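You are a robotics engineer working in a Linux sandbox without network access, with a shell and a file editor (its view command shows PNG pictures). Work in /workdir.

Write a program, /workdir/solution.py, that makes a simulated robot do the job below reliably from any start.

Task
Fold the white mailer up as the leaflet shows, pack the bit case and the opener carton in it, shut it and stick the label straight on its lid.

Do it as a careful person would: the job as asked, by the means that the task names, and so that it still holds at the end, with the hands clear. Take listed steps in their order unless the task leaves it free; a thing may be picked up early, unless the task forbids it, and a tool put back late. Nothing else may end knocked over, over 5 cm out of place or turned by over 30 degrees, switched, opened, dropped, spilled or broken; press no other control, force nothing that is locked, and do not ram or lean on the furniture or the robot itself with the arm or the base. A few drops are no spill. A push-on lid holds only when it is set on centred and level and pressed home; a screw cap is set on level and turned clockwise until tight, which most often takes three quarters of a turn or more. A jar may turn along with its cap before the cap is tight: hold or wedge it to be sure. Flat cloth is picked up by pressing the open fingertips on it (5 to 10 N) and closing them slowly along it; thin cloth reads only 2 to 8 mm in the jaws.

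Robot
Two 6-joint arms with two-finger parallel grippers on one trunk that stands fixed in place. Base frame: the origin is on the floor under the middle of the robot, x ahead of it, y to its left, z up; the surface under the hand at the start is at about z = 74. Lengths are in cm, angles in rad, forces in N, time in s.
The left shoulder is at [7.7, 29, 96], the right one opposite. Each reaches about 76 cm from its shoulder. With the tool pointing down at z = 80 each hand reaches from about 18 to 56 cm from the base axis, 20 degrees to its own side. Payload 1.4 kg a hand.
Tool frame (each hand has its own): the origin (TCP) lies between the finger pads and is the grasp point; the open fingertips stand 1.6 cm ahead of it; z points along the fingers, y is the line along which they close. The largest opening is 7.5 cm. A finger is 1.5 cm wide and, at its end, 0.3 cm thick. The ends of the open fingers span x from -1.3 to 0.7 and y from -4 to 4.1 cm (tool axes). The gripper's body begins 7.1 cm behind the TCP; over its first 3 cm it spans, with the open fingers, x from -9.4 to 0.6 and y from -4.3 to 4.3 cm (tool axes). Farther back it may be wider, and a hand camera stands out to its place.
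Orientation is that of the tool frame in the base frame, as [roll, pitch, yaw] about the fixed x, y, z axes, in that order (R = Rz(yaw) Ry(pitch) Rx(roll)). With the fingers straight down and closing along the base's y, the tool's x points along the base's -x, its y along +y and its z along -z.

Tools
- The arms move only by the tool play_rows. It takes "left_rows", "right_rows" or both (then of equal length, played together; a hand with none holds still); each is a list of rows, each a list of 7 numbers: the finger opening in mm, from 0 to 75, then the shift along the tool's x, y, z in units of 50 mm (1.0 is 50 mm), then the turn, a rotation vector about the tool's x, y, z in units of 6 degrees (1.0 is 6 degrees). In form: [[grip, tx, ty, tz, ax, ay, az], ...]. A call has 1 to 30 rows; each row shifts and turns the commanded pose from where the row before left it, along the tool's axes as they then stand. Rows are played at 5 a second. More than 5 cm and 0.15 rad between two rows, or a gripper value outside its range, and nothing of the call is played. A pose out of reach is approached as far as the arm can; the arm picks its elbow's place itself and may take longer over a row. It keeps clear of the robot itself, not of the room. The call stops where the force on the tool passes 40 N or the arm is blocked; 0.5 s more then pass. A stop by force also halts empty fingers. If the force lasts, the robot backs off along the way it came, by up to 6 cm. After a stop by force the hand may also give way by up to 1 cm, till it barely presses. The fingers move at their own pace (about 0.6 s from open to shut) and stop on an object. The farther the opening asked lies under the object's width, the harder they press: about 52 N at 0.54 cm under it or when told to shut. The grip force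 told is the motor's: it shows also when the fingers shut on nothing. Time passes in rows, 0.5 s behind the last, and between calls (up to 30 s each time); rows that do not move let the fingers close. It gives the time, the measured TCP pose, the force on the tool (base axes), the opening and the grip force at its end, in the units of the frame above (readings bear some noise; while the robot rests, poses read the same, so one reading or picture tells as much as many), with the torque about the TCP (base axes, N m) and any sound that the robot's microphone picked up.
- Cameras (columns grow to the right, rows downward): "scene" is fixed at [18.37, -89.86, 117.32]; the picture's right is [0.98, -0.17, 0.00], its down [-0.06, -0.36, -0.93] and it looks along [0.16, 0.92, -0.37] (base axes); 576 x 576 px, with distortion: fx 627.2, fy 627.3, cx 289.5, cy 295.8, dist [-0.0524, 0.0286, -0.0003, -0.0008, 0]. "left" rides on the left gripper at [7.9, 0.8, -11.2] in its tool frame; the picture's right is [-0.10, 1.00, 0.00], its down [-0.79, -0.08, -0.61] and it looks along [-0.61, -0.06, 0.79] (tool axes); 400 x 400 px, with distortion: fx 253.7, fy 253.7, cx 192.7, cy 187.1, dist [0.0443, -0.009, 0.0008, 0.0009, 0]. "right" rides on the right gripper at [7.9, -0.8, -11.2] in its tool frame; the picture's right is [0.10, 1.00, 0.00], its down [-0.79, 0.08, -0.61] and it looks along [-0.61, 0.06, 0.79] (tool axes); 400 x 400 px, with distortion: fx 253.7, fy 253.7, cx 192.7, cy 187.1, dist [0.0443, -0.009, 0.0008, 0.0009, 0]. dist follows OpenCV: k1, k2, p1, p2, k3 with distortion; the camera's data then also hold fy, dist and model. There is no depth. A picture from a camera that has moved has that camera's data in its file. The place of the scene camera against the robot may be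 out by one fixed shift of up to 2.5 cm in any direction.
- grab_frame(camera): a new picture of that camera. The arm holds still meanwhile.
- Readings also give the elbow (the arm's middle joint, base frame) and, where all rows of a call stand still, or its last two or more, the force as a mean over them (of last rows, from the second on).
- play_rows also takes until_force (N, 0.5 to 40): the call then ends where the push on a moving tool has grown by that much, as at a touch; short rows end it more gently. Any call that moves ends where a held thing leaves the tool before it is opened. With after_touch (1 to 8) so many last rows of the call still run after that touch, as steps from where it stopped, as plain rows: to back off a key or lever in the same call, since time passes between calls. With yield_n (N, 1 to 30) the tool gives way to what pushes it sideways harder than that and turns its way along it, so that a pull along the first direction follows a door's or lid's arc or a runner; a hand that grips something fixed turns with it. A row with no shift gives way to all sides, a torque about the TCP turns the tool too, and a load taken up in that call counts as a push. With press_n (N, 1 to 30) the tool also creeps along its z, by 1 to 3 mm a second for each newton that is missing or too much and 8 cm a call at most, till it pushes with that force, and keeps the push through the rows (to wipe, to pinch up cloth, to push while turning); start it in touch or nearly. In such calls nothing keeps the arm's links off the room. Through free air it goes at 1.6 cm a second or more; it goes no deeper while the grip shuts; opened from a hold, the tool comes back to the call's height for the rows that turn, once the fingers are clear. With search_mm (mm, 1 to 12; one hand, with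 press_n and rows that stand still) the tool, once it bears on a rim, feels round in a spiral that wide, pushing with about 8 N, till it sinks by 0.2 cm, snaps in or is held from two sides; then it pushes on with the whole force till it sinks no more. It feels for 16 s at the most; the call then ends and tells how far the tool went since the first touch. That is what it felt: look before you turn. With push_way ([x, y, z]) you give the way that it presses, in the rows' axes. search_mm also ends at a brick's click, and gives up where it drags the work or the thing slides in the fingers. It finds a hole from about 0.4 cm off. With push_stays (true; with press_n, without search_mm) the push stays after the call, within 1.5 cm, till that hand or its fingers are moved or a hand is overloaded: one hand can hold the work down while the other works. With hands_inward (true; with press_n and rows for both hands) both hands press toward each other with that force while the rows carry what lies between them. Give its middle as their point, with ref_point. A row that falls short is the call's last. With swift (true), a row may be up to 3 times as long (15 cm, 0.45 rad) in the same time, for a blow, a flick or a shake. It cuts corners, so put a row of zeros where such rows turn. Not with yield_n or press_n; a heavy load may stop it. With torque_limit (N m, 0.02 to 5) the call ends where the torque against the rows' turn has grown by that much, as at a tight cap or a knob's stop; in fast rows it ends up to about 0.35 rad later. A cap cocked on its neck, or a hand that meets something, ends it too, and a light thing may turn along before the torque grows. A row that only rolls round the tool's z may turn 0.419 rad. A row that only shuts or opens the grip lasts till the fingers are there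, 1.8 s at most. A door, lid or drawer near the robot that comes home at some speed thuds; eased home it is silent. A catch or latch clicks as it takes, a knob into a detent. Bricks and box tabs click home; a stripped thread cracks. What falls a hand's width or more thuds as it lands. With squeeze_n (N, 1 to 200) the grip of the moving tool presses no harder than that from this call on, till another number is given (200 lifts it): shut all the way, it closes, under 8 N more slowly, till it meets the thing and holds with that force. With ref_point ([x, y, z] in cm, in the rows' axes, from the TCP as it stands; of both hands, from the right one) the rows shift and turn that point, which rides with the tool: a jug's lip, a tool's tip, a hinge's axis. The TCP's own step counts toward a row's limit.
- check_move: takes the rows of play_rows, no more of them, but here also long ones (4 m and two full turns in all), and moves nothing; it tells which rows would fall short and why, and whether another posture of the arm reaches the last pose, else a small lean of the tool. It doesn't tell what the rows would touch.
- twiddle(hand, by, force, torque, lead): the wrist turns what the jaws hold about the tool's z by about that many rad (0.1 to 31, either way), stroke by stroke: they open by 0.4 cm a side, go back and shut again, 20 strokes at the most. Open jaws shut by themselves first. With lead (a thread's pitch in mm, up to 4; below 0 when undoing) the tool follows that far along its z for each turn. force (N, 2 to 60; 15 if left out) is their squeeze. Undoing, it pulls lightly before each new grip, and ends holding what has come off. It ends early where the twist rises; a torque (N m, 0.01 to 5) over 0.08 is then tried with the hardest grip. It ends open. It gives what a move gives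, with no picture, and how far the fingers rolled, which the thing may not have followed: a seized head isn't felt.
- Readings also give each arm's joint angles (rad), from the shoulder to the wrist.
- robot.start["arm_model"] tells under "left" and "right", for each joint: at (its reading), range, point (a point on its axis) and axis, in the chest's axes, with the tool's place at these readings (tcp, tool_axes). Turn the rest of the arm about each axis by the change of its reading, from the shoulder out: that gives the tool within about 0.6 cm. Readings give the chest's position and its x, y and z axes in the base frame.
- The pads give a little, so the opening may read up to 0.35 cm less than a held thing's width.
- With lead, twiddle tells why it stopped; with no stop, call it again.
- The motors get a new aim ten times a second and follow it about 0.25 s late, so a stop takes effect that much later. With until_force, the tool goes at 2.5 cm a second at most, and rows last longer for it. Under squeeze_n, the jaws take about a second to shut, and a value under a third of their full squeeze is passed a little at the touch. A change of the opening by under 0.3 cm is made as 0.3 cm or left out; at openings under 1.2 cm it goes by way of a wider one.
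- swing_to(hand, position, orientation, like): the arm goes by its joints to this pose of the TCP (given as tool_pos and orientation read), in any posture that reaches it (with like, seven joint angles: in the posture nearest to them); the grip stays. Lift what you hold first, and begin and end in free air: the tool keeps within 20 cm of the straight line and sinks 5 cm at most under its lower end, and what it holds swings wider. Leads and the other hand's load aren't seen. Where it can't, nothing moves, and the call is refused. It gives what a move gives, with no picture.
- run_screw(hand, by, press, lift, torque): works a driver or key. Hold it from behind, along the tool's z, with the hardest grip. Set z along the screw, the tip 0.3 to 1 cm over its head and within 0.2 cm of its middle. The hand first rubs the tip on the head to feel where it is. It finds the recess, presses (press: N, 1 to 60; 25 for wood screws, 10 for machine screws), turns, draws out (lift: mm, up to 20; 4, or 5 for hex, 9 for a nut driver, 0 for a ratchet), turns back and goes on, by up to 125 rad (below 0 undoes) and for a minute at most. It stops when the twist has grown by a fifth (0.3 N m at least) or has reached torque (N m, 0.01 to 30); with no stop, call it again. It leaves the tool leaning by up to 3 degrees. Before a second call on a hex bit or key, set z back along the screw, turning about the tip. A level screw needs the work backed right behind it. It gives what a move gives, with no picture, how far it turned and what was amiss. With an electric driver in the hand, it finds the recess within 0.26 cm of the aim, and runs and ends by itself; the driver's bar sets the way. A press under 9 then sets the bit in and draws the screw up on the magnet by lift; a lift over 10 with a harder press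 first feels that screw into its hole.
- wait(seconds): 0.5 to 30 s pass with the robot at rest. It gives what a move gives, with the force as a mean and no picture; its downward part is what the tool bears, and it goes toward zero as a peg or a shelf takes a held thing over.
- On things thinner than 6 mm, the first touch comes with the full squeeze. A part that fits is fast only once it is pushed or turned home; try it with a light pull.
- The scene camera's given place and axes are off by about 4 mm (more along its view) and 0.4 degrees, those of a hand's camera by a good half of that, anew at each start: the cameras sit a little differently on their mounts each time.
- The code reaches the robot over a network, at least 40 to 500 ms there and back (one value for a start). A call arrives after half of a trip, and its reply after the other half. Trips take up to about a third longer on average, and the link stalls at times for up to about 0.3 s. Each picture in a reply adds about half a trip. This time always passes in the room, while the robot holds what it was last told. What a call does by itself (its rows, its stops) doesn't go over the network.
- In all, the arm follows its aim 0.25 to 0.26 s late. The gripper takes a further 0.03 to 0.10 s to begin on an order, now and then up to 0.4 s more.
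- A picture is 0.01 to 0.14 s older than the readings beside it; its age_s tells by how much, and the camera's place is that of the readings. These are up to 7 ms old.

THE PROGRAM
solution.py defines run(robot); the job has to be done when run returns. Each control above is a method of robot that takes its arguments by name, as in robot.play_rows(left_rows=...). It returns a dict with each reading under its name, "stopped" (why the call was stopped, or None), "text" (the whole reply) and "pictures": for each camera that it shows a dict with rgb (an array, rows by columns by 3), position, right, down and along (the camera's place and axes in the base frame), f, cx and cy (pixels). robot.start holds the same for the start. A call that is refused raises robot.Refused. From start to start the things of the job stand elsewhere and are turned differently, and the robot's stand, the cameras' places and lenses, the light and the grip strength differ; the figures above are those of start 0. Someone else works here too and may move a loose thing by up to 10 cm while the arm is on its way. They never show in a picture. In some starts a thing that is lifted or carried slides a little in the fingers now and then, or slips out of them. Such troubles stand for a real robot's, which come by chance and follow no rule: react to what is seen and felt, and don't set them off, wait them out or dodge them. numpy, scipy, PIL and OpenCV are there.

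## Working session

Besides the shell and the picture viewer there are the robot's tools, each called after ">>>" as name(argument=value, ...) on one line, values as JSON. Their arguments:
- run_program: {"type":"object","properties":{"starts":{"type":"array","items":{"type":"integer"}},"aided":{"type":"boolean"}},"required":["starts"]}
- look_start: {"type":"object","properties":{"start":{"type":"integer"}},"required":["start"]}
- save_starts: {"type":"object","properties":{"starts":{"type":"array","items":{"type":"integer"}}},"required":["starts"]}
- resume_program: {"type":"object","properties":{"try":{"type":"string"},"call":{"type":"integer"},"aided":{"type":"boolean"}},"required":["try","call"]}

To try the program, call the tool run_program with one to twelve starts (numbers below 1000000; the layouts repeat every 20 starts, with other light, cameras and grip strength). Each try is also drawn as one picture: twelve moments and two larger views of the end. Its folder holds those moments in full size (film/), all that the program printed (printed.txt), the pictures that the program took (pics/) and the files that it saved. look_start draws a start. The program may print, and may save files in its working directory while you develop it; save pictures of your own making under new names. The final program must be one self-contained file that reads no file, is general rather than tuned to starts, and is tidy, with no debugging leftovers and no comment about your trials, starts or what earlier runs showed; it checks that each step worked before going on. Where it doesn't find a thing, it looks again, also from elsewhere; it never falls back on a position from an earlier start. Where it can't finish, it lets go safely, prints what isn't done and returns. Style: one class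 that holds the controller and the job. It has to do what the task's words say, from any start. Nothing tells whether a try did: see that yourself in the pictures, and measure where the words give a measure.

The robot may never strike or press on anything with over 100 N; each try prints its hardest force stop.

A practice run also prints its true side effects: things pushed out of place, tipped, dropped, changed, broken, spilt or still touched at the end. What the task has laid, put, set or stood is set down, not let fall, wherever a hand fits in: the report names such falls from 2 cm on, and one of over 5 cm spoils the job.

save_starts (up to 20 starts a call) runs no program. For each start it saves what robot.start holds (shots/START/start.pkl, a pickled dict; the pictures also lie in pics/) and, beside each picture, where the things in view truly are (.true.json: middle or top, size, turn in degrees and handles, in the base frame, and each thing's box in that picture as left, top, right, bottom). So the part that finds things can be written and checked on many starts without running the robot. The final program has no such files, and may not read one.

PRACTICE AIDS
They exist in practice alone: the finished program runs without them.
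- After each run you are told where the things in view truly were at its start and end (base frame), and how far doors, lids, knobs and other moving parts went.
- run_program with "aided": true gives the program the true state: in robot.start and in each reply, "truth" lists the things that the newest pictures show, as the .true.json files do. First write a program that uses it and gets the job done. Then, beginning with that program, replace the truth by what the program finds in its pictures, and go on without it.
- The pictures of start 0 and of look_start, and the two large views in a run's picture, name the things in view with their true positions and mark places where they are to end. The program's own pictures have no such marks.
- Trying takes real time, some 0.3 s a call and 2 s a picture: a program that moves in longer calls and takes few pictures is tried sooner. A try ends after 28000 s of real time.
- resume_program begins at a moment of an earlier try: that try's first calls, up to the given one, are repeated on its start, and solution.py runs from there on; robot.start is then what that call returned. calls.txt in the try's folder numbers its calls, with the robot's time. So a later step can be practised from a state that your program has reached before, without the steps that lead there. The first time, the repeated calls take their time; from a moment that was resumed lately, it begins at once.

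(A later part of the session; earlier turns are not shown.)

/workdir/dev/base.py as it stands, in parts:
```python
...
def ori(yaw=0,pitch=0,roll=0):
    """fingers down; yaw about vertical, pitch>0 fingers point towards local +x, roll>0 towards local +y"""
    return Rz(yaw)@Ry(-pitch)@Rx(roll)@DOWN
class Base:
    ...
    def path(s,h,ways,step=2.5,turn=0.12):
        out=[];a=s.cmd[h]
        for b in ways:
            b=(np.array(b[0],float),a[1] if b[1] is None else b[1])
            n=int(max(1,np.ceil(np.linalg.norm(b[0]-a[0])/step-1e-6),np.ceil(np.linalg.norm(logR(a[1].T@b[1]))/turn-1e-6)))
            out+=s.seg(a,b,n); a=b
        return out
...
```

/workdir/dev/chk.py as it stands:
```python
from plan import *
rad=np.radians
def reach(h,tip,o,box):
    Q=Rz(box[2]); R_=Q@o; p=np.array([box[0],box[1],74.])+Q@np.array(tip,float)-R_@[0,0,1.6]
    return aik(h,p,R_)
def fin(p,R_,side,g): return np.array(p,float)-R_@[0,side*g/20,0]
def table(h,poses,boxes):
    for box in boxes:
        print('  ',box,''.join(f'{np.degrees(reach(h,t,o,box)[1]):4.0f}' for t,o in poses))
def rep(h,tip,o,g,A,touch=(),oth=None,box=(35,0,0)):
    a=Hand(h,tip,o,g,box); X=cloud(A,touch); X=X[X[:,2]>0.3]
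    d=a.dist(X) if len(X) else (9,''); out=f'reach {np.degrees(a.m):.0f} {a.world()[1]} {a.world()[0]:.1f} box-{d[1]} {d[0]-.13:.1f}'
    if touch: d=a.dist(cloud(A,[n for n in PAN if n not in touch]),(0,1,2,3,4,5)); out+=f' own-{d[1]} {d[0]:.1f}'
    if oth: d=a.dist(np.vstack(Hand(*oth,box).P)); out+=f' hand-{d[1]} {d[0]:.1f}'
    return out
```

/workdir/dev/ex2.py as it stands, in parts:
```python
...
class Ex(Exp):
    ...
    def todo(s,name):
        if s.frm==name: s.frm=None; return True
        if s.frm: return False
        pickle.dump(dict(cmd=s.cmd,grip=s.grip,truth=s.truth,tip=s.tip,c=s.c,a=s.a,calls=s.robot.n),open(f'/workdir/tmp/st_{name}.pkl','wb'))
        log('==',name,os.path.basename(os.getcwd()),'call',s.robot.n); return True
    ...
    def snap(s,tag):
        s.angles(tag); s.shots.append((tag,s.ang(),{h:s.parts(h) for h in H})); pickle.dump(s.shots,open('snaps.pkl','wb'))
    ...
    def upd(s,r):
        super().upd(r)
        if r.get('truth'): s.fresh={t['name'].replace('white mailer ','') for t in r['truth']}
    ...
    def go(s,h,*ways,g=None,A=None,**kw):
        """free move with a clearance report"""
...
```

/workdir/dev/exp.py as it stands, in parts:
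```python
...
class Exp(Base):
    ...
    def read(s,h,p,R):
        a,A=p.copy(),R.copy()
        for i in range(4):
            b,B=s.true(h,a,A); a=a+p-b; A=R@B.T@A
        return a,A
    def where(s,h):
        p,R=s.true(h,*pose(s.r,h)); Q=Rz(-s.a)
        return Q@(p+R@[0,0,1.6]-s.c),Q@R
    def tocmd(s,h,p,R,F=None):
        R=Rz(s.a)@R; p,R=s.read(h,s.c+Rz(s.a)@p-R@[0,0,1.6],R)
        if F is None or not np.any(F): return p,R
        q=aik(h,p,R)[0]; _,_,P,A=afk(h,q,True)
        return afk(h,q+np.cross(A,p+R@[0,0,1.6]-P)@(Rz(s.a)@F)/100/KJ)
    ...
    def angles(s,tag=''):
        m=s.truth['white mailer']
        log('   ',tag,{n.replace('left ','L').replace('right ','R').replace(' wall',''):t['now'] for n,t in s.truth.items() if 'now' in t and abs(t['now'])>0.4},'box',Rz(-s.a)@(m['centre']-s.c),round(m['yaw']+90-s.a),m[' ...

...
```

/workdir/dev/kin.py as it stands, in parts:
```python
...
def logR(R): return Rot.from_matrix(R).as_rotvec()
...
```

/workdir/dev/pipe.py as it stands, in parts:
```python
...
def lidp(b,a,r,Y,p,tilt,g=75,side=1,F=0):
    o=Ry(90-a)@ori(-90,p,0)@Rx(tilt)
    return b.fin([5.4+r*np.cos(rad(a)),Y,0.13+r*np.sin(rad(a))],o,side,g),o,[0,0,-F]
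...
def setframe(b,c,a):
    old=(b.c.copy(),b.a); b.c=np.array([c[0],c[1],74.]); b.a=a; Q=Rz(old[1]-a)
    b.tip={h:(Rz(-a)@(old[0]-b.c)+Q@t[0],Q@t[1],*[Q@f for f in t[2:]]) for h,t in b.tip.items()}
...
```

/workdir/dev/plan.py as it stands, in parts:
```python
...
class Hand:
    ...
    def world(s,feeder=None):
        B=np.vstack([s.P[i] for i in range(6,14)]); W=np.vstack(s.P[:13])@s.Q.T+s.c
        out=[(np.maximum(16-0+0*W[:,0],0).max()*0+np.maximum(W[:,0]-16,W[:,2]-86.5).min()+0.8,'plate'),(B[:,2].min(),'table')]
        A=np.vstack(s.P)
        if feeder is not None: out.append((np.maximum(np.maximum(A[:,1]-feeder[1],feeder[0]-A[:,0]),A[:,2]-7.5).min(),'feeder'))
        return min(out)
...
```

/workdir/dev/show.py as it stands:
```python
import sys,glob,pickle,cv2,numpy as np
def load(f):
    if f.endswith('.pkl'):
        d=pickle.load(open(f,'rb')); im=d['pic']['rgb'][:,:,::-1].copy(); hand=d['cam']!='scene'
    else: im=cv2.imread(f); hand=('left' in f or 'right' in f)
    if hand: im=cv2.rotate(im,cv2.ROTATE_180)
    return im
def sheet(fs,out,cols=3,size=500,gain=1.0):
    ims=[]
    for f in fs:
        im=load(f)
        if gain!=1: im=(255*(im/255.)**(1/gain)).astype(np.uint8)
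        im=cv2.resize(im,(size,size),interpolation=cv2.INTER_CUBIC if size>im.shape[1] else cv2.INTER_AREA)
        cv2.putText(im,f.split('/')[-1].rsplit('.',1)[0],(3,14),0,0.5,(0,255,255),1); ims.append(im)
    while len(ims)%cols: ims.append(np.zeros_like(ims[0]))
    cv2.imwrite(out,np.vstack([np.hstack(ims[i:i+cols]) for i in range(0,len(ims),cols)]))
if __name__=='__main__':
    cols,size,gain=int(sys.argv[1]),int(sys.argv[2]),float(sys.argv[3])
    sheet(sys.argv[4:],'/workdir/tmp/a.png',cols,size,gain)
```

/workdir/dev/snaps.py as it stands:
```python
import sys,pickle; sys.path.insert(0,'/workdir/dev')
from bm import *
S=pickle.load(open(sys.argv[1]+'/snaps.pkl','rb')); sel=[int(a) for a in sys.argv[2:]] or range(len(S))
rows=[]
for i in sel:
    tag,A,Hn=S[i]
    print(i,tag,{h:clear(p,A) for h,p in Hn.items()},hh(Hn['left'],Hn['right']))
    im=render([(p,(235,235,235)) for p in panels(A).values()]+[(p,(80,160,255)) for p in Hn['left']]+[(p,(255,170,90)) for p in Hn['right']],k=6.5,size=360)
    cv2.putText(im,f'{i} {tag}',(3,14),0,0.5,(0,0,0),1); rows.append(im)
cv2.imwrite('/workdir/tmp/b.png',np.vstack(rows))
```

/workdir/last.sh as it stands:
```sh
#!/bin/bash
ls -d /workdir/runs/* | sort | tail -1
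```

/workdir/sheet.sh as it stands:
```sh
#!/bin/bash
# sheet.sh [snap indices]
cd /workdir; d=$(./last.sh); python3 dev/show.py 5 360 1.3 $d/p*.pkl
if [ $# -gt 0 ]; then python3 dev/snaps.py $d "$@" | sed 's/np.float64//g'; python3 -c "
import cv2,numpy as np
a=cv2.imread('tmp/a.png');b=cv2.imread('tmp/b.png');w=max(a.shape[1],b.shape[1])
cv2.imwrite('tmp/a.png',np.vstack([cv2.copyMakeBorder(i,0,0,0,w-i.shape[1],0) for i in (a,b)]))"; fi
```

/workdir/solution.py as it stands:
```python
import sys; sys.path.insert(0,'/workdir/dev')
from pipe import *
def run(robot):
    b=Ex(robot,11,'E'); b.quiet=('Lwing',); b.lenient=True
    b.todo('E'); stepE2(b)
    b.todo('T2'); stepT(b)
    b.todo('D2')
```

```bash
cd /workdir; tail -n +3 runs/027_start11/solution.py; cut -c1-170 runs/027_start11/log.txt; cat > tmp/r2.py <<'E'
import sys; sys.path.insert(0,'/workdir/dev')
from chk import *
A={'back':86,'Lbear':-38,'Rbear':-38}
def arc(a,r=5.0,Y=-5): return np.array([-5.4-r*np.cos(rad(a))-0.5*np.sin(rad(a)),Y,0.13+r*np.sin(rad(a))-0.5*np.cos(rad(a))])
oth=(L,(2.3,4.5,0.3),ori(-90,28,0),0)
for box in ((36,-1,0),(38,0,0),(38,4,0),(36,4,0)):
    print(box)
    for o in ((90,25,-40),(90,35,-40),(90,45,-35),(60,40,-20),(45,45,0),(60,50,-15),(30,45,10),(0,30,30)):
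        O=ori(*o); z=O[:,2]
        print('  ',o,'slope',round(np.degrees(np.arctan2(-z[2],z[0]))),rep(R,(-10,-5,0.8),O,0,{**A,'front':25},('front',),oth,box))
E
python3 tmp/r2.py
```

```text
rad=np.radians
def run(robot):
    b=Ex(robot,11,'tip'); L,R=H
    if b.todo('tip'):
        s=b.ang()['back']; o=ori(20,40,10)
        arc=lambda a,r=9.5:[5.4+r*np.cos(rad(a))-0.6*np.sin(rad(a)),-2,r*np.sin(rad(a))+0.6]
        b.mv(L,[0,24,16],ori(0,0,-20),free=True)
        b.mv(R,([0,0,9],None),(arc(s+20),o),free=True); b.snap('pre')
        b.mv(R,*[(arc(a),o) for a in np.linspace(s+20,3,8)],step=1.5); b.snap('tipped'); b.pic('scene')
        b.mv(R,([13,-4,12],None),([8,-22,18],ori(0,10,15)),free=True); b.pic(R); b.pic(L); b.snap('free'); b.pic('scene')
    b.todo('front')
[51.6] left tip [-0.11 24.1  16.08] err [-0.11  0.1   0.08] [-0.  0.  0.] F [ 2. -1. -2.] 7.5
[54.9] right tip [ 9.73 -2.18  8.81] err [ 0.09 -0.18 -0.01] [-0. -0.  0.] F [-0.  0.  3.] 0.0
    pre back=40 Lwing=16 | box [0.  0.  0.1] 0 0
[57.3] right tip [14.79 -2.3   0.97] err [-0.07 -0.3  -0.13] [-0.  0. -0.] F [-5. -2.  1.] 0.0
    tipped back=38 Lwing=16 | box [ 1.4  -0.07  3.6 ] 0 39
[61.0] right tip [  8.09 -21.99  17.77] err [ 0.09  0.01 -0.23] [-0. -1. -0.] F [-3. -0. -1.] 0.0
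    free back=38 Lwing=16 | box [ 1.4  -0.07  3.6 ] 0 39
== front 027_start11 call 29
(36, -1, 0)
   (90, 25, -40) slope 47 reach 20 plate -0.7 box-mid 2.1 own-body 5.5 hand-body 7.3
   (90, 35, -40) slope 44 reach 13 plate -0.7 box-mid 1.5 own-body 5.2 hand-body 8.4
   (90, 45, -35) slope 45 reach 7 plate -0.3 box-mid 0.8 own-body 4.8 hand-fin 8.9
   (60, 40, -20) slope 50 reach 18 plate -1.8 box-mid 1.5 own-body 5.4 hand-body 6.6
   (45, 45, 0) slope 55 reach 13 plate -1.5 box-mid 1.1 own-body 5.0 hand-body 7.1
   (60, 50, -15) slope 46 reach 9 plate -1.1 box-mid 1.1 own-body 5.0 hand-body 8.6
   (30, 45, 10) slope 53 reach 12 plate -2.7 box-mid 1.3 own-body 5.0 hand-body 7.3
   (0, 30, 30) slope 60 reach 15 plate -3.8 box-mid 1.3 own-body 4.9 hand-body 5.5
(38, 0, 0)
   (90, 25, -40) slope 47 reach 24 plate 0.5 box-mid 2.1 own-body 5.5 hand-body 7.3
   (90, 35, -40) slope 44 reach 17 plate 0.1 box-mid 1.5 own-body 5.2 hand-body 8.4
   (90, 45, -35) slope 45 reach 11 plate 0.5 box-mid 0.8 own-body 4.8 hand-fin 8.9
   (60, 40, -20) slope 50 reach 23 plate 0.2 box-mid 1.5 own-body 5.4 hand-body 6.6
   (45, 45, 0) slope 55 reach 18 plate 0.5 box-mid 1.1 own-body 5.0 hand-body 7.1
   (60, 50, -15) slope 46 reach 14 plate 0.9 box-mid 1.1 own-body 5.0 hand-body 8.6
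   (30, 45, 10) slope 53 reach 17 plate -0.7 box-mid 1.3 own-body 5.0 hand-body 7.3
   (0, 30, 30) slope 60 reach 20 plate -1.8 box-mid 1.3 own-body 4.9 hand-body 5.5
(38, 4, 0)
   (90, 25, -40) slope 47 reach 33 plate 0.5 box-mid 2.1 own-body 5.5 hand-body 7.3
   (90, 35, -40) slope 44 reach 25 plate 0.1 box-mid 1.5 own-body 5.2 hand-body 8.4
   (90, 45, -35) slope 45 reach 19 plate 0.6 box-mid 0.8 own-body 4.8 hand-fin 8.9
   (60, 40, -20) slope 50 reach 31 plate 0.2 box-mid 1.5 own-body 5.4 hand-body 6.6
   (45, 45, 0) slope 55 reach 26 plate 0.5 box-mid 1.1 own-body 5.0 hand-body 7.1
   (60, 50, -15) slope 46 reach 22 plate 0.9 box-mid 1.1 own-body 5.0 hand-body 8.6
   (30, 45, 10) slope 53 reach 25 plate -0.7 box-mid 1.3 own-body 5.0 hand-body 7.3
   (0, 30, 30) slope 60 reach 26 plate -1.8 box-mid 1.3 own-body 4.9 hand-body 5.5
(36, 4, 0)
   (90, 25, -40) slope 47 reach 32 plate -0.7 box-mid 2.1 own-body 5.5 hand-body 7.3
   (90, 35, -40) slope 44 reach 24 plate -0.7 box-mid 1.5 own-body 5.2 hand-body 8.4
   (90, 45, -35) slope 45 reach 17 plate -0.3 box-mid 0.8 own-body 4.8 hand-fin 8.9
   (60, 40, -20) slope 50 reach 30 plate -1.8 box-mid 1.5 own-body 5.4 hand-body 6.6
   (45, 45, 0) slope 55 reach 23 plate -1.5 box-mid 1.1 own-body 5.0 hand-body 7.1
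   (60, 50, -15) slope 46 reach 20 plate -1.1 box-mid 1.1 own-body 5.0 hand-body 8.6
   (30, 45, 10) slope 53 reach 22 plate -2.7 box-mid 1.3 own-body 5.0 hand-body 7.3
   (0, 30, 30) slope 60 reach 23 plate -3.8 box-mid 1.3 own-body 4.9 hand-body 5.5
```

```bash
cd /workdir; cat >> dev/pipe.py <<'E'
def frontp(a,N=0,r=5.0,Y=-5.5,off=0.5):
    o=ori(90,32,np.interp(a,[25,80,150],[-40,-20,-10]))
    return [-5.4-r*np.cos(rad(a))-off*np.sin(rad(a)),Y,0.13+r*np.sin(rad(a))-off*np.cos(rad(a))],o,N*np.array([0.28,0,-0.96])
def stepFront(b,top=155,N=26):
    def P(a,F=0,dz=0):
        p,o,f=lidp(b,a,14,6,32,0,0,F=F); return p+[0,0,dz],o,f
    b.mv(L,P(92,0,0.5)); setframe(b,(38,1),10); b.mv(L,P(90,0,1),P(86,0,3),step=1.5); b.snap('lifted')
    o=frontp(0)[1]
    b.go(R,([-13,-15,9],o),([-13.5,-5.5,1.5],o),([-9.8,-5.5,0.9],o),g=0); b.snap('under')
    b.mv(L,P(84,0,0.3),P(80),step=1); b.snap('down')
    b.mv(L,P(82),g=45); p,q,_=P(82); o=ori(-90,32,0)
    b.go(L,(p+[0,10.5,1],q),([-2,15,10],o),([-0.5,4,3],o)); b.mv(L,([-0.5,4,2],o),g=0); b.snap('over')
    b.mv(L,([-0.5,4,0.45],o),([-0.5,4,0.45],o,[0,0,-28]),step=0.7); b.snap('held'); b.pic('scene')
    b.mv(R,*[frontp(a) for a in (22,32,45,60,75)],step=1); b.snap('broken')
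    b.mv(R,frontp(55),frontp(35))
    o=ori(-90,32,8)
    b.mv(L,([-0.5,4,1.2],o),([2.8,5.5,1.2],o),([2.8,5.5,0.45],o),([2.8,5.5,0.45],o,[0,0,-26]),step=1); b.snap('moved')
    b.mv(R,*[frontp(a) for a in np.linspace(50,138,9)],frontp(146,14),frontp(top,N),step=1.5); b.snap('press')
    for i in range(3): b.upd(b.robot.wait(seconds=2.5)); b.angles('held'); log(b.where(R)[0])
    b.mv(R,*[frontp(a) for a in np.linspace(142,72,8)],step=2.5); b.snap('rel'); b.pic('scene')
E
cat > solution.py <<'E'
import sys; sys.path.insert(0,'/workdir/dev')
from pipe import *
def run(robot):
    b=Ex(robot,11,'T2'); b.quiet=('Lwing',); b.lenient=True
    b.todo('T2'); stepFront(b)
    b.todo('ears2')
E
```

```text
(no output)
```

>>> resume_program(try="057_start11", call=34, aided=true)

```text
start 11: the program ran to its end; ended at 125 s after 18 calls; force stops 0; side effects: swap box is still touched; picture: runs/058_start11/film.png
truly, at the start (base frame, cm): white mailer middle [37.8, 2.7, 74.1], turned -87.0 degrees; bit case middle [37.4, 34.9, 74.9], turned -164.0 degrees; white mailer inside top [38.2, 2.7, 74.3], turned -87.0 degrees; opener carton middle [54.1, 35.6, 74.9], turned -175.0 degrees; label middle [50.2, -30.5, 81.5], turned -74.0 degrees; white mailer left inner wall middle [36.9, 22.1, 74.1], turned to 0.0 degrees (shut 90.0, open 0.0); white mailer left wall top middle [37.0, 18.6, 74.1], turned to 0.0 degrees (shut 90.0, open 0.0); white mailer left outer wall middle [37.2, 15.1, 74.1], turned to -0.0 degrees (shut 90.0, open 0.0); white mailer left front ear middle [28.8, 13.6, 74.1], turned to -0.0 degrees (shut 90.0, open 0.0); white mailer left back ear middle [45.6, 14.4, 74.1], turned to 0.0 degrees (shut 90.0, open 0.0); white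 mailer left lid wing middle [54.2, 14.0, 74.1], turned to 0.0 degrees (shut 90.0, open 0.0); white mailer front wall middle [29.3, 2.3, 74.1], turned to 0.0 degrees (shut 90.0, open 0.0); white mailer back wall middle [46.3, 3.1, 74.1], turned to -0.0 degrees (shut 90.0, open 0.0); label feeder middle [54.3, -29.3, 77.7], turned -74.0 degrees; white mailer right inner wall middle [38.7, -16.7, 74.1], turned to 0.0 degrees (shut 90.0, open 0.0); white mailer lid middle [54.7, 3.5, 74.1], turned to -0.0 degrees (shut 90.0, open 0.0)
truly, at the end (base frame, cm): white mailer middle [38.2, 0.5, 74.1], turned -80.0 degrees; bit case middle [37.4, 34.9, 74.9], turned -164.0 degrees; white mailer inside top [38.6, 0.5, 74.3], turned -80.0 degrees; label middle [50.2, -30.5, 81.5], turned -74.0 degrees; white mailer left outer wall middle [36.1, 12.8, 74.2], turned to 0.4 degrees (shut 90.0, open 0.0); white mailer left back ear middle [43.6, 12.4, 76.9], turned to -37.7 degrees (shut 90.0, open 0.0); white mailer back wall middle [44.0, 1.5, 77.3], turned to 81.2 degrees (shut 90.0, open 0.0); white mailer right front ear middle [31.9, -12.2, 74.2], turned to 0.2 degrees (shut 90.0, open 0.0); white mailer front wall middle [29.8, -1.0, 74.2], turned to 0.8 degrees (shut 90.0, open 0.0); white mailer left wall top middle [35.5, 16.2, 74.2], turned to 0.0 degrees (shut 90.0, open 0.0); white mailer left lid wing middle [43.2, 12.0, 85.6], turned to 11.2 degrees (shut 90.0, open 0.0); white mailer left front ear middle [28.0, 10.2, 74.2], turned to 0.7 degrees (shut 90.0, open 0.0); white mailer right outer wall middle [40.4, -11.8, 74.2], turned to 0.4 degrees (shut 90.0, open 0.0); white mailer left inner wall middle [34.9, 19.6, 74.2], turned to -0.0 degrees (shut 90.0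, open 0.0); white mailer lid middle [45.4, 1.7, 85.5], turned to -1.3 degrees (shut 90.0, open 0.0); white mailer right wall top middle [41.0, -15.3, 74.2], turned to 0.0 degrees (shut 90.0, open 0.0)
truly, parts that move: white mailer left inner wall turns from 90 (shut) to 0 (open) degrees: 0 at the start, 0 to 0 on the way, -0 at the end; white mailer left wall top turns from 90 (shut) to 0 (open) degrees: 0 at the start, 0 to 0 on the way, 0 at the end; white mailer left outer wall turns from 90 (shut) to 0 (open) degrees: -0 at the start, -0 to 0.8 on the way, 0.4 at the end; white mailer left front ear turns from 90 (shut) to 0 (open) degrees: -0 at the start, -0 to 0.7 on the way, 0.7 at the end; white mailer left back ear turns from 90 (shut) to 0 (open) degrees: 0 at the start, -74.3 to 0 on the way, -37.7 at the end; white mailer left lid wing turns from 90 (shut) to 0 (open) degrees: 0 at the start, 0 to 16.1 on the way, 11.2 at the end; white mailer front wall turns from 90 (shut) to 0 (open) degrees: 0 at the start, 0 to 0.9 on the way, 0.8 at the end; white mailer back wall turns from 90 (shut) to 0 (open) degrees: -0 at the start, -0 to 161.4 on the way, 81.2 at the end
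```

```bash
cd /workdir; cat $(./last.sh)/log.txt | cut -c1-190; ./sheet.sh
```

```text
[81.3] left tip [ 4.87  6.06 14.33] err [-0.04  0.06 -0.29] [ 0. -0.  1.] F [-3. -0. -2.] 0.21
[83.0] left tip [ 6.44  6.03 17.05] err [ 0.06  0.03 -0.05] [ 1. -0.  0.] F [-5.  2. -1.] 0.21
    lifted back=79 lid=-2 Lbear=-38 Rbear=-38? | box [ 0.36 -0.27  2.3 ] 0 9
   near {'front': (0.1, 'tip', array([-10.,  -6.,   1.]))}
!!! reach right -0.006716923250796647 [ 46.1  -20.06 175.37 -25.98  93.51 -40.86]
[87.0] right cmd [27.8  -6.54 76.69] err [-2.7  -3.94  2.91] rot [-0.5  0.   0.1] F [-0.4, -1.0, 2.7] open 0.0 ["right hand out of reach, approached as far as the arm can: row 15 (row 15: th
[87.0] right tip [-13.19  -8.9    3.79] err [0. 0. 0.] [0. 0. 0.] F [-1. -1.  3.] 0.0
    under back=79 lid=-2 Lbear=-38 Rbear=-38? | box [ 0.36 -0.27  2.3 ] 0 9
[88.8] left tip [ 7.85  5.97 13.84] err [ 0.02 -0.03 -0.08] [ 0. -0.  0.] F [-7.  3. -0.] 0.21
    down back=81 Lbear=-38 Rbear=-38? | box [ 0.11 -0.53  0.2 ] 0 0
[90.2] left tip [ 7.19  5.94 13.77] err [-0.15 -0.06 -0.22] [0. 0. 0.] F [ 4. -2.  1.] 4.49
[94.4] left tip [-0.95  4.    2.79] err [-0.45 -0.   -0.21] [-0.  0. -0.] F [-4.  2.  0.] 4.49
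[95.8] left tip [-0.61  4.06  1.99] err [-0.11  0.06 -0.01] [0. 0. 0.] F [-2.  0.  2.] 0.0
    over back=81 Lbear=-38 Rbear=-38? | box [ 0.11 -0.53  0.1 ] 0 0
[98.3] left tip [-0.84  4.69 -0.25] err [-0.34  0.69 -0.7 ] [1. 1. 0.] F [-2.  1. 27.] 0.0
    held back=81 Lbear=-38 Rbear=-38? | box [ 0.11 -0.53  0.1 ] 0 0
[102.0] right tip [-6.95 -5.54  5.12] err [ 0.23 -0.04  0.29] [ 1. -1. -1.] F [-2.  0.  2.] 0.0
    broken back=81 Lbear=-38 Rbear=-38? | box [ 0.11 -0.53  0.1 ] 0 0
[103.6] right tip [-9.79 -5.65  2.67] err [-0.01 -0.15  0.09] [ 0. -0.  0.] F [-0. -2.  3.] 0.0
[107.8] left tip [ 2.61  6.17 -0.27] err [-0.19  0.67 -0.72] [1. 0. 1.] F [-4.  3. 26.] 0.0
    moved back=81 Lbear=-38 Rbear=-38? | box [ 0.11 -0.53  0.1 ] 0 0
[111.7] right tip [-1.56 -8.14  1.06] err [-0.48 -2.64 -1.64] [-6.  0. -2.] F [-3. -1.  1.] 0.0
    press back=81 Lbear=-38 Rbear=-38 | box [ 0.11 -0.53  0.1 ] 0 0
    held back=81 Lbear=-38 Rbear=-38 | box [ 0.11 -0.53  0.1 ] 0 0
[-1.56 -8.14  1.06]
    held back=81 Lbear=-38 Rbear=-38 | box [ 0.11 -0.53  0.1 ] 0 0
[-1.56 -8.14  1.06]
    held back=81 Lbear=-38 Rbear=-38 | box [ 0.11 -0.53  0.1 ] 0 0
[-1.56 -8.14  1.06]
[124.7] right tip [-7.6  -5.51  4.75] err [-0.18 -0.01  0.02] [0. 0. 0.] F [ 3.  2. -2.] 0.0
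    rel back=81 Lbear=-38 Rbear=-38? | box [ 0.11 -0.53  0.1 ] 0 0
== ears2 058_start11 call 52
```

```bash
cd /workdir; cat > tmp/r2.py <<'E'
import sys; sys.path.insert(0,'/workdir/dev')
from chk import *
def lid(a,r,Y,p): return np.array([5.4+r*np.cos(rad(a)),Y,0.13+r*np.sin(rad(a))]),Ry(90-a)@ori(-90,p,0)
B=[(38,1,10),(38,4,10),(38,4,0),(39,2,0),(39,4,5),(38,6,0),(40,3,0)]
for p in (20,26,32):
  print(p); table(R,[((-13,-6,7),ori(90,p,-15)),((-12.7,-5.5,1.2),ori(90,p,-18)),((-9.8,-5.5,.9),ori(90,p,-38)),((-9.8,-3.5,.9),ori(90,p,-38))],B)
table(L,[lid(a,14,6,32) for a in (80,86,139,143)],B)
for box in B:
    print(box,[round(Hand(R,(-9.8,-4.5,.9),ori(90,p,-38),0,box).world()[0],1) for p in (20,26,32)])
E
python3 tmp/r2.py; grep -h "itself\|other arm\|cut short" runs/*/log.txt | cut -c1-260 | head
```

```text
20
   (38, 1, 10)   34  28  22  25
   (38, 4, 10)   39  34  28  32
   (38, 4, 0)   43  39  36  41
   (39, 2, 0)   40  36  32  37
   (39, 4, 5)   42  38  33  37
   (38, 6, 0)   47  44  41  46
   (40, 3, 0)   43  39  35  40
26
   (38, 1, 10)   29  24  18  22
   (38, 4, 10)   34  30  24  28
   (38, 4, 0)   37  33  31  36
   (39, 2, 0)   35  30  27  32
   (39, 4, 5)   37  33  28  33
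   (38, 6, 0)   41  38  36  41
   (40, 3, 0)   38  34  31  35
32
   (38, 1, 10)   25  20  15  18
   (38, 4, 10)   30  25  21  24
   (38, 4, 0)   32  28  27  31
   (39, 2, 0)   29  25  23  27
   (39, 4, 5)   32  28  24  28
   (38, 6, 0)   35  32  31  36
   (40, 3, 0)   32  29  26  31
   (38, 1, 10)   32  42  17  15
   (38, 4, 10)   31  41  11   9
   (38, 4, 0)   19  31   7   4
   (39, 2, 0)   18  31  12   9
   (39, 4, 5)   23  35  10   7
   (38, 6, 0)   19  30   4   1
   (40, 3, 0)   15  28  12   9
(38, 1, 10) [np.float64(1.5), np.float64(1.7), np.float64(1.7)]
(38, 4, 10) [np.float64(1.5), np.float64(1.7), np.float64(1.7)]
(38, 4, 0) [np.float64(1.1), np.float64(1.0), np.float64(0.7)]
(39, 2, 0) [np.float64(1.4), np.float64(1.4), np.float64(1.4)]
(39, 4, 5) [np.float64(1.9), np.float64(1.8), np.float64(1.8)]
(38, 6, 0) [np.float64(1.1), np.float64(1.0), np.float64(0.7)]
(40, 3, 0) [np.float64(2.0), np.float64(1.9), np.float64(1.9)]
[94.0] left cmd [28.05 -0.46 77.4 ] err [-0.26  0.18  2.48] rot [-0.3  0.3 -0.1] F [-2.5, 5.2, 1.7] open 3.01 ['left hand out of reach, approached as far as the arm can: row 3 (row 3: the arm would meet the other arm; shor']
[122.2] left cmd [30.27  5.91 86.58] err [ 0.28  0.08 -1.04] rot [ 0.6  0.  -0.4] F [0.6, 0.1, -1.9] open 3.01 ['left hand out of reach, approached as far as the arm can: row 3 (row 3: the arm would meet the other arm; shor']
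[88.9] right cmd [38.11 -5.09 77.95] err [ 0.7  -6.43 10.66] rot [-0.5  3.5 -6.4] F [3.3, 1.3, 0.2] open 0.0 ['right hand out of reach, approached as far as the arm can: row 10 (row 10: the arm would meet the other arm; s']
[90.0] right cmd [35.79 -7.61 73.94] err [ 3.06 -3.84 14.57] rot [ 5.3 -2.3 -5.6] F [1.8, 0.4, 0.9] open 0.0 ['right hand out of reach, approached as far as the arm can: row 1 (row 1: the arm would meet the other arm; sho']
```

```bash
cd /workdir; python3 - <<'E'
s=open('dev/pipe.py').read()
s=s.replace("o=ori(90,32,np.interp(a,[25,80,150],[-40,-20,-10]))","o=ori(90,np.interp(a,[25,110],[25,32]),np.interp(a,[25,80,150],[-38,-20,-10]))")
s=s.replace("setframe(b,(38,1),10); b.mv(L,P(90,0,1),P(86,0,3)","setframe(b,(38,2),8); b.mv(L,P(90,0,1),P(86,0,3.5)")
s=s.replace("b.go(R,([-13,-15,9],o),([-13.5,-5.5,1.5],o),([-9.8,-5.5,0.9],o),g=0)","q=ori(90,22,-15); b.go(R,([-13,-9,10],q),([-13,-5.5,1.3],q),([-12,-5.5,1.0],o),([-9.8,-5.5,0.9],o),g=0)")
open('dev/pipe.py','w').write(s)
E
```

```text
(no output)
```

>>> resume_program(try="057_start11", call=34, aided=true)

```text
start 11: the program ran to its end; ended at 125 s after 18 calls; force stops 0; side effects: swap box is still touched; picture: runs/059_start11/film.png
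truly, at the start (base frame, cm): white mailer middle [37.8, 2.7, 74.1], turned -87.0 degrees; bit case middle [37.4, 34.9, 74.9], turned -164.0 degrees; white mailer inside top [38.2, 2.7, 74.3], turned -87.0 degrees; opener carton middle [54.1, 35.6, 74.9], turned -175.0 degrees; label middle [50.2, -30.5, 81.5], turned -74.0 degrees; white mailer left inner wall middle [36.9, 22.1, 74.1], turned to 0.0 degrees (shut 90.0, open 0.0); white mailer left wall top middle [37.0, 18.6, 74.1], turned to 0.0 degrees (shut 90.0, open 0.0); white mailer left outer wall middle [37.2, 15.1, 74.1], turned to -0.0 degrees (shut 90.0, open 0.0); white mailer left front ear middle [28.8, 13.6, 74.1], turned to -0.0 degrees (shut 90.0, open 0.0); white mailer left back ear middle [45.6, 14.4, 74.1], turned to 0.0 degrees (shut 90.0, open 0.0); white mailer left lid wing middle [54.2, 14.0, 74.1], turned to 0.0 degrees (shut 90.0, open 0.0); white mailer front wall middle [29.3, 2.3, 74.1], turned to 0.0 degrees (shut 90.0, open 0.0); white mailer back wall middle [46.3, 3.1, 74.1], turned to -0.0 degrees (shut 90.0, open 0.0); label feeder middle [54.3, -29.3, 77.7], turned -74.0 degrees; white mailer right inner wall middle [38.7, -16.7, 74.1], turned to 0.0 degrees (shut 90.0, open 0.0); white mailer lid middle [54.7, 3.5, 74.1], turned to -0.0 degrees (shut 90.0, open 0.0)
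truly, at the end (base frame, cm): white mailer middle [38.2, 1.6, 74.1], turned -82.0 degrees; bit case middle [37.4, 34.9, 74.9], turned -164.0 degrees; white mailer inside top [38.6, 1.6, 74.3], turned -82.0 degrees; label middle [50.2, -30.5, 81.5], turned -74.0 degrees; white mailer left outer wall middle [36.5, 13.9, 74.2], turned to 0.5 degrees (shut 90.0, open 0.0); white mailer left back ear middle [44.0, 13.3, 76.9], turned to -37.7 degrees (shut 90.0, open 0.0); white mailer back wall middle [44.0, 2.4, 77.3], turned to 81.2 degrees (shut 90.0, open 0.0); white mailer right front ear middle [31.4, -10.8, 74.2], turned to 0.2 degrees (shut 90.0, open 0.0); white mailer front wall middle [29.7, 0.4, 74.2], turned to 0.8 degrees (shut 90.0, open 0.0); white mailer left wall top middle [36.0, 17.4, 74.2], turned to 0.0 degrees (shut 90.0, open 0.0); white mailer left lid wing middle [43.6, 12.9, 85.6], turned to 11.2 degrees (shut 90.0, open 0.0); white mailer left front ear middle [28.3, 11.7, 74.2], turned to 0.7 degrees (shut 90.0, open 0.0); white mailer right outer wall middle [39.9, -10.8, 74.2], turned to 0.4 degrees (shut 90.0, open 0.0); white mailer left inner wall middle [35.6, 20.8, 74.2], turned to 0.0 degrees (shut 90.0, open 0.0); white mailer lid middle [45.4, 2.5, 85.5], turned to -1.4 degrees (shut 90.0, open 0.0); white mailer right wall top middle [40.3, -14.3, 74.2], turned to 0.0 degrees (shut 90.0, open 0.0)
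truly, parts that move: white mailer left inner wall turns from 90 (shut) to 0 (open) degrees: 0 at the start, 0 to 0 on the way, 0 at the end; white mailer left wall top turns from 90 (shut) to 0 (open) degrees: 0 at the start, 0 to 0 on the way, 0 at the end; white mailer left outer wall turns from 90 (shut) to 0 (open) degrees: -0 at the start, -0 to 0.6 on the way, 0.5 at the end; white mailer left front ear turns from 90 (shut) to 0 (open) degrees: -0 at the start, -0 to 0.7 on the way, 0.7 at the end; white mailer left back ear turns from 90 (shut) to 0 (open) degrees: 0 at the start, -37.7 to 0 on the way, -37.7 at the end; white mailer left lid wing turns from 90 (shut) to 0 (open) degrees: 0 at the start, 0 to 11.2 on the way, 11.2 at the end; white mailer front wall turns from 90 (shut) to 0 (open) degrees: 0 at the start, 0 to 0.8 on the way, 0.8 at the end; white mailer back wall turns from 90 (shut) to 0 (open) degrees: -0 at the start, -0 to 94 on the way, 81.2 at the end
```

```bash
cd /workdir; cat $(./last.sh)/log.txt | cut -c1-190; ./sheet.sh
```

```text
[81.3] left tip [ 4.87  6.06 14.33] err [-0.04  0.06 -0.29] [ 0. -0.  1.] F [-3. -0. -2.] 0.21
[83.0] left tip [ 6.47  6.05 17.51] err [ 0.09  0.05 -0.08] [ 0. -0.  0.] F [-6.  2. -2.] 0.23
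    lifted back=79 lid=-2 Lbear=-38 Rbear=-38? | box [ 0.26 -0.34  2.8 ] 0 8
   near {'front': (0.1, 'tip', array([-10.,  -6.,   1.]))}
[87.8] right cmd [27.55 -4.98 76.8 ] err [-2.15 -0.44  0.03] rot [-1.1  3.   1.7] F [-0.9, -1.4, 2.3] open 0.0 ["right hand out of reach, approached as far as the arm can: row 19 (row 19: th
[87.8] right tip [-12.06  -5.67   0.88] err [0. 0. 0.] [0. 0. 0.] F [-1. -1.  2.] 0.0
    under back=79 lid=-2 Lbear=-38 Rbear=-38? | box [ 0.35 -0.35  2.8 ] 0 9
[89.8] left tip [ 7.89  6.05 13.82] err [ 0.06  0.05 -0.09] [ 0. -0.  0.] F [-6.  2. -1.] 0.21
    down back=81 Lbear=-38 Rbear=-38? | box [ 0.14 -0.42  0.2 ] 0 0
[91.2] left tip [ 7.27  5.94 13.78] err [-0.08 -0.06 -0.22] [-0.  0. -0.] F [ 5. -1. -0.] 4.49
[95.4] left tip [-0.94  3.98  2.82] err [-0.44 -0.02 -0.18] [-0.  0. -0.] F [-2.  1.  2.] 4.49
[96.3] left tip [-0.62  4.11  1.93] err [-0.12  0.11 -0.07] [0. 0. 0.] F [-2.  1.  2.] 0.0
    over back=81 Lbear=-38 Rbear=-38? | box [ 0.14 -0.42  0.1 ] 0 0
[98.9] left tip [-0.74  4.7  -0.17] err [-0.24  0.7  -0.62] [1. 0. 1.] F [-2.  1. 27.] 0.0
    held back=81 Lbear=-38 Rbear=-38? | box [ 0.14 -0.42  0.1 ] 0 0
[101.7] right tip [-7.16 -5.49  4.93] err [0.02 0.01 0.1 ] [ 0. -1. -1.] F [-1.  1. -1.] 0.0
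    broken back=81 Lbear=-38 Rbear=-38? | box [ 0.14 -0.42  0.1 ] 0 0
[103.3] right tip [-9.8  -5.67  2.61] err [-0.01 -0.17  0.02] [-0. -0. -0.] F [0. 0. 3.] 0.0
[107.5] left tip [ 2.54  6.04 -0.21] err [-0.26  0.54 -0.66] [1. 1. 1.] F [-3.  4. 27.] 0.0
    moved back=81 Lbear=-38 Rbear=-38? | box [ 0.14 -0.42  0.1 ] 0 0
[111.2] right tip [-1.64 -8.2   0.91] err [-0.56 -2.7  -1.79] [-6.  0. -3.] F [-4. -1.  2.] 0.0
    press back=81 Lbear=-38 Rbear=-38 | box [ 0.14 -0.42  0.1 ] 0 0
    held back=81 Lbear=-38 Rbear=-38 | box [ 0.14 -0.42  0.1 ] 0 0
[-1.64 -8.2   0.91]
    held back=81 Lbear=-38 Rbear=-38 | box [ 0.14 -0.42  0.1 ] 0 0
[-1.64 -8.2   0.91]
    held back=81 Lbear=-38 Rbear=-38 | box [ 0.14 -0.42  0.1 ] 0 0
[-1.64 -8.2   0.91]
[124.2] right tip [-7.64 -5.48  4.67] err [-0.22  0.02 -0.06] [-0. -0. -0.] F [ 3.  1. -1.] 0.0
    rel back=81 Lbear=-38 Rbear=-38? | box [ 0.14 -0.42  0.1 ] 0 0
== ears2 059_start11 call 52
```

```bash
cd /workdir; cat > solution.py <<'E'
import sys; sys.path.insert(0,'/workdir/dev')
from pipe import *
def run(robot):
    b=Ex(robot,11,'T2'); b.todo('T2'); setframe(b,(38,2),8)
    b.go(R,([-13,-9,10],ori(90,22,-15)),g=0)
    first=True
    for o in ((90,25,-38),(90,25,-32),(90,35,-36),(60,40,-20),(45,45,0),(110,15,-42),(90,15,-40)):
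        out=[]
        for X in (-14,-13,-12,-11,-10,-9):
            a=b.cmd[R]; t=b.tocmd(R,np.array([X,-5.5,0.9]),ori(*o))
            r=robot.check_move(right_rows=[[0.,*map(float,a[1].T@(t[0]-a[0])/5),*map(float,np.degrees(logR(a[1].T@t[1]))/6)]])
            if first or X==-14: log(r['text'][:300]); first=False
            out.append((X,'short' if 'short' in r['text'] else 'ok',round(np.degrees(aik(R,*t)[1]))))
        log(o,out)
E
```

```text
(no output)
```

>>> resume_program(try="057_start11", call=34, aided=true)

```text
start 11: the program ran to its end; ended at 92 s after 43 calls; force stops 0; side effects: swap box lid is still touched; swap box flap is still touched; swap box left dust is still touched; picture: runs/060_start11/film.png
truly, at the start (base frame, cm): white mailer middle [37.8, 2.7, 74.1], turned -87.0 degrees; bit case middle [37.4, 34.9, 74.9], turned -164.0 degrees; white mailer inside top [38.2, 2.7, 74.3], turned -87.0 degrees; opener carton middle [54.1, 35.6, 74.9], turned -175.0 degrees; label middle [50.2, -30.5, 81.5], turned -74.0 degrees; white mailer left inner wall middle [36.9, 22.1, 74.1], turned to 0.0 degrees (shut 90.0, open 0.0); white mailer left wall top middle [37.0, 18.6, 74.1], turned to 0.0 degrees (shut 90.0, open 0.0); white mailer left outer wall middle [37.2, 15.1, 74.1], turned to -0.0 degrees (shut 90.0, open 0.0); white mailer left front ear middle [28.8, 13.6, 74.1], turned to -0.0 degrees (shut 90.0, open 0.0); white mailer left back ear middle [45.6, 14.4, 74.1], turned to 0.0 degrees (shut 90.0, open 0.0); white mailer left lid wing middle [54.2, 14.0, 74.1], turned to 0.0 degrees (shut 90.0, open 0.0); white mailer front wall middle [29.3, 2.3, 74.1], turned to 0.0 degrees (shut 90.0, open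 0.0); white mailer back wall middle [46.3, 3.1, 74.1], turned to -0.0 degrees (shut 90.0, open 0.0); label feeder middle [54.3, -29.3, 77.7], turned -74.0 degrees; white mailer right inner wall middle [38.7, -16.7, 74.1], turned to 0.0 degrees (shut 90.0, open 0.0); white mailer lid middle [54.7, 3.5, 74.1], turned to -0.0 degrees (shut 90.0, open 0.0)
truly, at the end (base frame, cm): white mailer middle [36.1, -1.5, 74.2], turned -90.0 degrees; bit case middle [37.4, 34.9, 74.9], turned -164.0 degrees; white mailer inside top [36.5, -1.5, 74.3], turned -90.0 degrees; opener carton middle [54.1, 35.6, 74.9], turned -175.0 degrees; label middle [50.2, -30.5, 81.5], turned -74.0 degrees; white mailer left lid wing middle [40.6, 9.0, 85.7], turned to 9.7 degrees (shut 90.0, open 0.0); white mailer lid middle [40.9, -1.5, 85.7], turned to -1.9 degrees (shut 90.0, open 0.0); white mailer tuck flap middle [40.7, -1.5, 93.7], turned to 0.1 degrees (shut 90.0, open 0.0); white mailer right front ear middle [27.7, -12.9, 74.2], turned to 0.2 degrees (shut 90.0, open 0.0); white mailer left back ear middle [42.8, 9.4, 77.2], turned to -37.7 degrees (shut 90.0, open 0.0); white mailer front wall middle [27.6, -1.5, 74.2], turned to 0.8 degrees (shut 90.0, open 0.0); white mailer back wall middle [41.3, -1.5, 77.3], turned to 93.7 degrees (shut 90.0, open 0.0); white mailer right lid wing middle [40.9, -12.0, 85.7], turned to 0.0 degrees (shut 90.0, open 0.0); white mailer right outer wall middle [36.1, -14.0, 74.2], turned to 0.1 degrees (shut 90.0, open 0.0); white mailer left outer wall middle [36.1, 11.0, 74.2], turned to 0.6 degrees (shut 90.0, open 0.0); white mailer right wall top middle [36.1, -17.5, 74.2], turned to 0.0 degrees (shut 90.0, open 0.0)
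truly, parts that move: white mailer left inner wall turns from 90 (shut) to 0 (open) degrees: 0 at the start, 0 to 0 on the way, 0 at the end; white mailer left wall top turns from 90 (shut) to 0 (open) degrees: 0 at the start, 0 to 0 on the way, 0 at the end; white mailer left outer wall turns from 90 (shut) to 0 (open) degrees: -0 at the start, -0 to 0.6 on the way, 0.6 at the end; white mailer left front ear turns from 90 (shut) to 0 (open) degrees: -0 at the start, -0 to 0.7 on the way, 0.7 at the end; white mailer left back ear turns from 90 (shut) to 0 (open) degrees: 0 at the start, -37.7 to 0 on the way, -37.7 at the end; white mailer left lid wing turns from 90 (shut) to 0 (open) degrees: 0 at the start, 0 to 10.1 on the way, 9.7 at the end; white mailer front wall turns from 90 (shut) to 0 (open) degrees: 0 at the start, 0 to 0.8 on the way, 0.8 at the end; white mailer back wall turns from 90 (shut) to 0 (open) degrees: -0 at the start, -0 to 94 on the way, 93.7 at the end
```

```bash
cd /workdir; cat $(./last.sh)/log.txt | cut -c1-330
```

```text
[83.5] right tip [-13.22  -9.21   9.68] err [-0.22 -0.21 -0.32] [-0.  0. -1.] F [-2. -2.  0.] 0.0
right hand would fall short: row 1 (row 1: the arm would meet the robot's body; short by 3.1 cm and 0.122 rad; no clear posture reaches the last pose from here; it does with the tool turned by [-0.332, 0.401, -0.035] rad about the base axes)
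(90, 25, -38) [(-14, 'short', 16), (-13, 'short', 17), (-12, 'short', 18), (-11, 'ok', 20), (-10, 'ok', 21), (-9, 'ok', 22)]
right hand would fall short: row 1 (row 1: the arm would meet the robot's body; short by 2.0 cm and 0.052 rad; no clear posture reaches the last pose from here; it does with the tool turned by [-0.175, 0.192, 0.0] rad about the base axes)
(90, 25, -32) [(-14, 'short', 18), (-13, 'short', 19), (-12, 'ok', 20), (-11, 'ok', 22), (-10, 'ok', 23), (-9, 'ok', 24)]
right hand would fall short: row 1 (row 1: the arm would meet the robot's body; short by 2.5 cm and 0.105 rad; no clear posture reaches the last pose from here; it does with the tool turned by [-0.175, 0.192, 0.035] rad about the base axes)
(90, 35, -36) [(-14, 'short', 10), (-13, 'short', 11), (-12, 'ok', 12), (-11, 'ok', 14), (-10, 'ok', 15), (-9, 'ok', 17)]
right hand would fall short: row 1 (row 1: the arm would meet the robot's body; short by 3.4 cm and 0.227 rad; no clear posture reaches the last pose from here; it does with the tool turned by [0.192, 0.017, 0.175] rad about the base axes)
(60, 40, -20) [(-14, 'short', 16), (-13, 'short', 17), (-12, 'short', 18), (-11, 'ok', 19), (-10, 'ok', 21), (-9, 'ok', 22)]
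right hand would fall short: row 1 (row 1: the arm would meet the robot's body; short by 2.7 cm and 0.209 rad; no clear posture reaches the last pose from here; it does with the tool turned by [-0.07, 0.209, 0.14] rad about the base axes)
(45, 45, 0) [(-14, 'short', 12), (-13, 'short', 13), (-12, 'short', 15), (-11, 'ok', 17), (-10, 'ok', 19), (-9, 'ok', 21)]
right hand would fall short: row 1 (row 1: the arm would meet the robot's body; short by 3.6 cm and 0.175 rad; no clear posture reaches the last pose from here)
(110, 15, -42) [(-14, 'short', 13), (-13, 'short', 14), (-12, 'short', 15), (-11, 'short', 16), (-10, 'ok', 17), (-9, 'ok', 19)]
right hand would fall short: row 1 (row 1: the arm would meet the robot's body; short by 3.6 cm and 0.14 rad; no clear posture reaches the last pose from here; it does with the tool turned by [-0.332, 0.384, -0.122] rad about the base axes)
(90, 15, -40) [(-14, 'short', 24), (-13, 'short', 25), (-12, 'short', 25), (-11, 'short', 26), (-10, 'ok', 27), (-9, 'ok', 28)]
```

View /workdir/runs/059_start11/film.png

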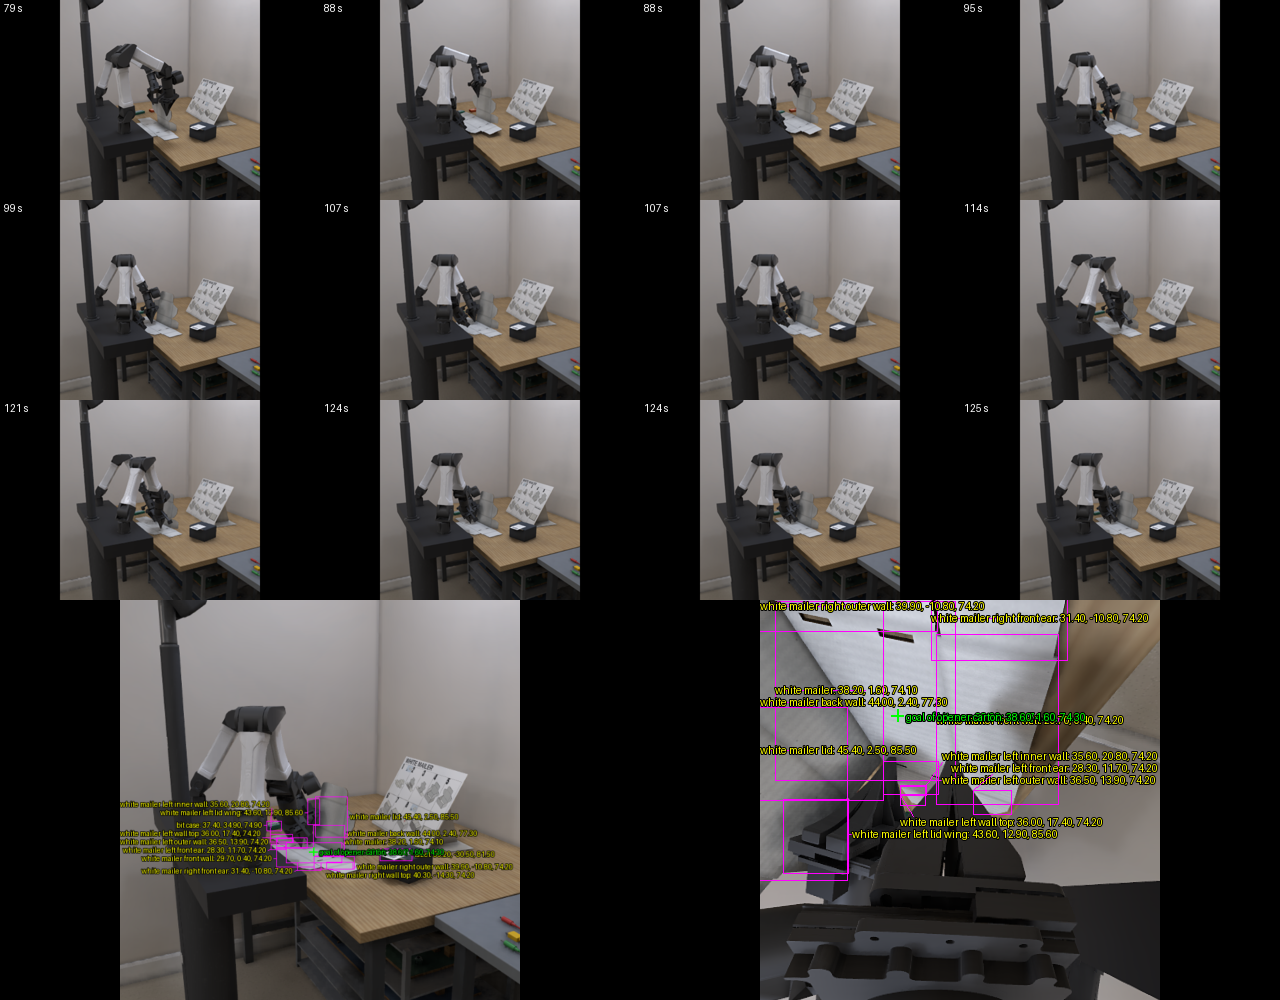

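```bash
cd /workdir; python3 - <<'E'
s=open('dev/pipe.py').read()
s=s.replace("[-38,-20,-10]","[-36,-20,-10]")
s=s.replace("setframe(b,(38,2),8); b.mv(L,P(90,0,1)","setframe(b,(39.3,2),8); b.mv(L,P(90,0,1)")
s=s.replace("([-12,-5.5,1.0],o),([-9.8","([-11.5,-5.5,1.0],ori(90,24,-26)),([-9.8")
open('dev/pipe.py','w').write(s)
s=open('dev/base.py').read()
s=s.replace("l[:110]","l[:150].replace('out of reach, approached as far as the arm can','out of reach')")
open('dev/base.py','w').write(s)
E
cat > solution.py <<'E'
import sys; sys.path.insert(0,'/workdir/dev')
from pipe import *
def run(robot):
    b=Ex(robot,11,'T2'); b.quiet=('Lwing',)
    b.todo('T2'); stepFront(b)
    b.todo('ears2')
E
```

```text
(no output)
```

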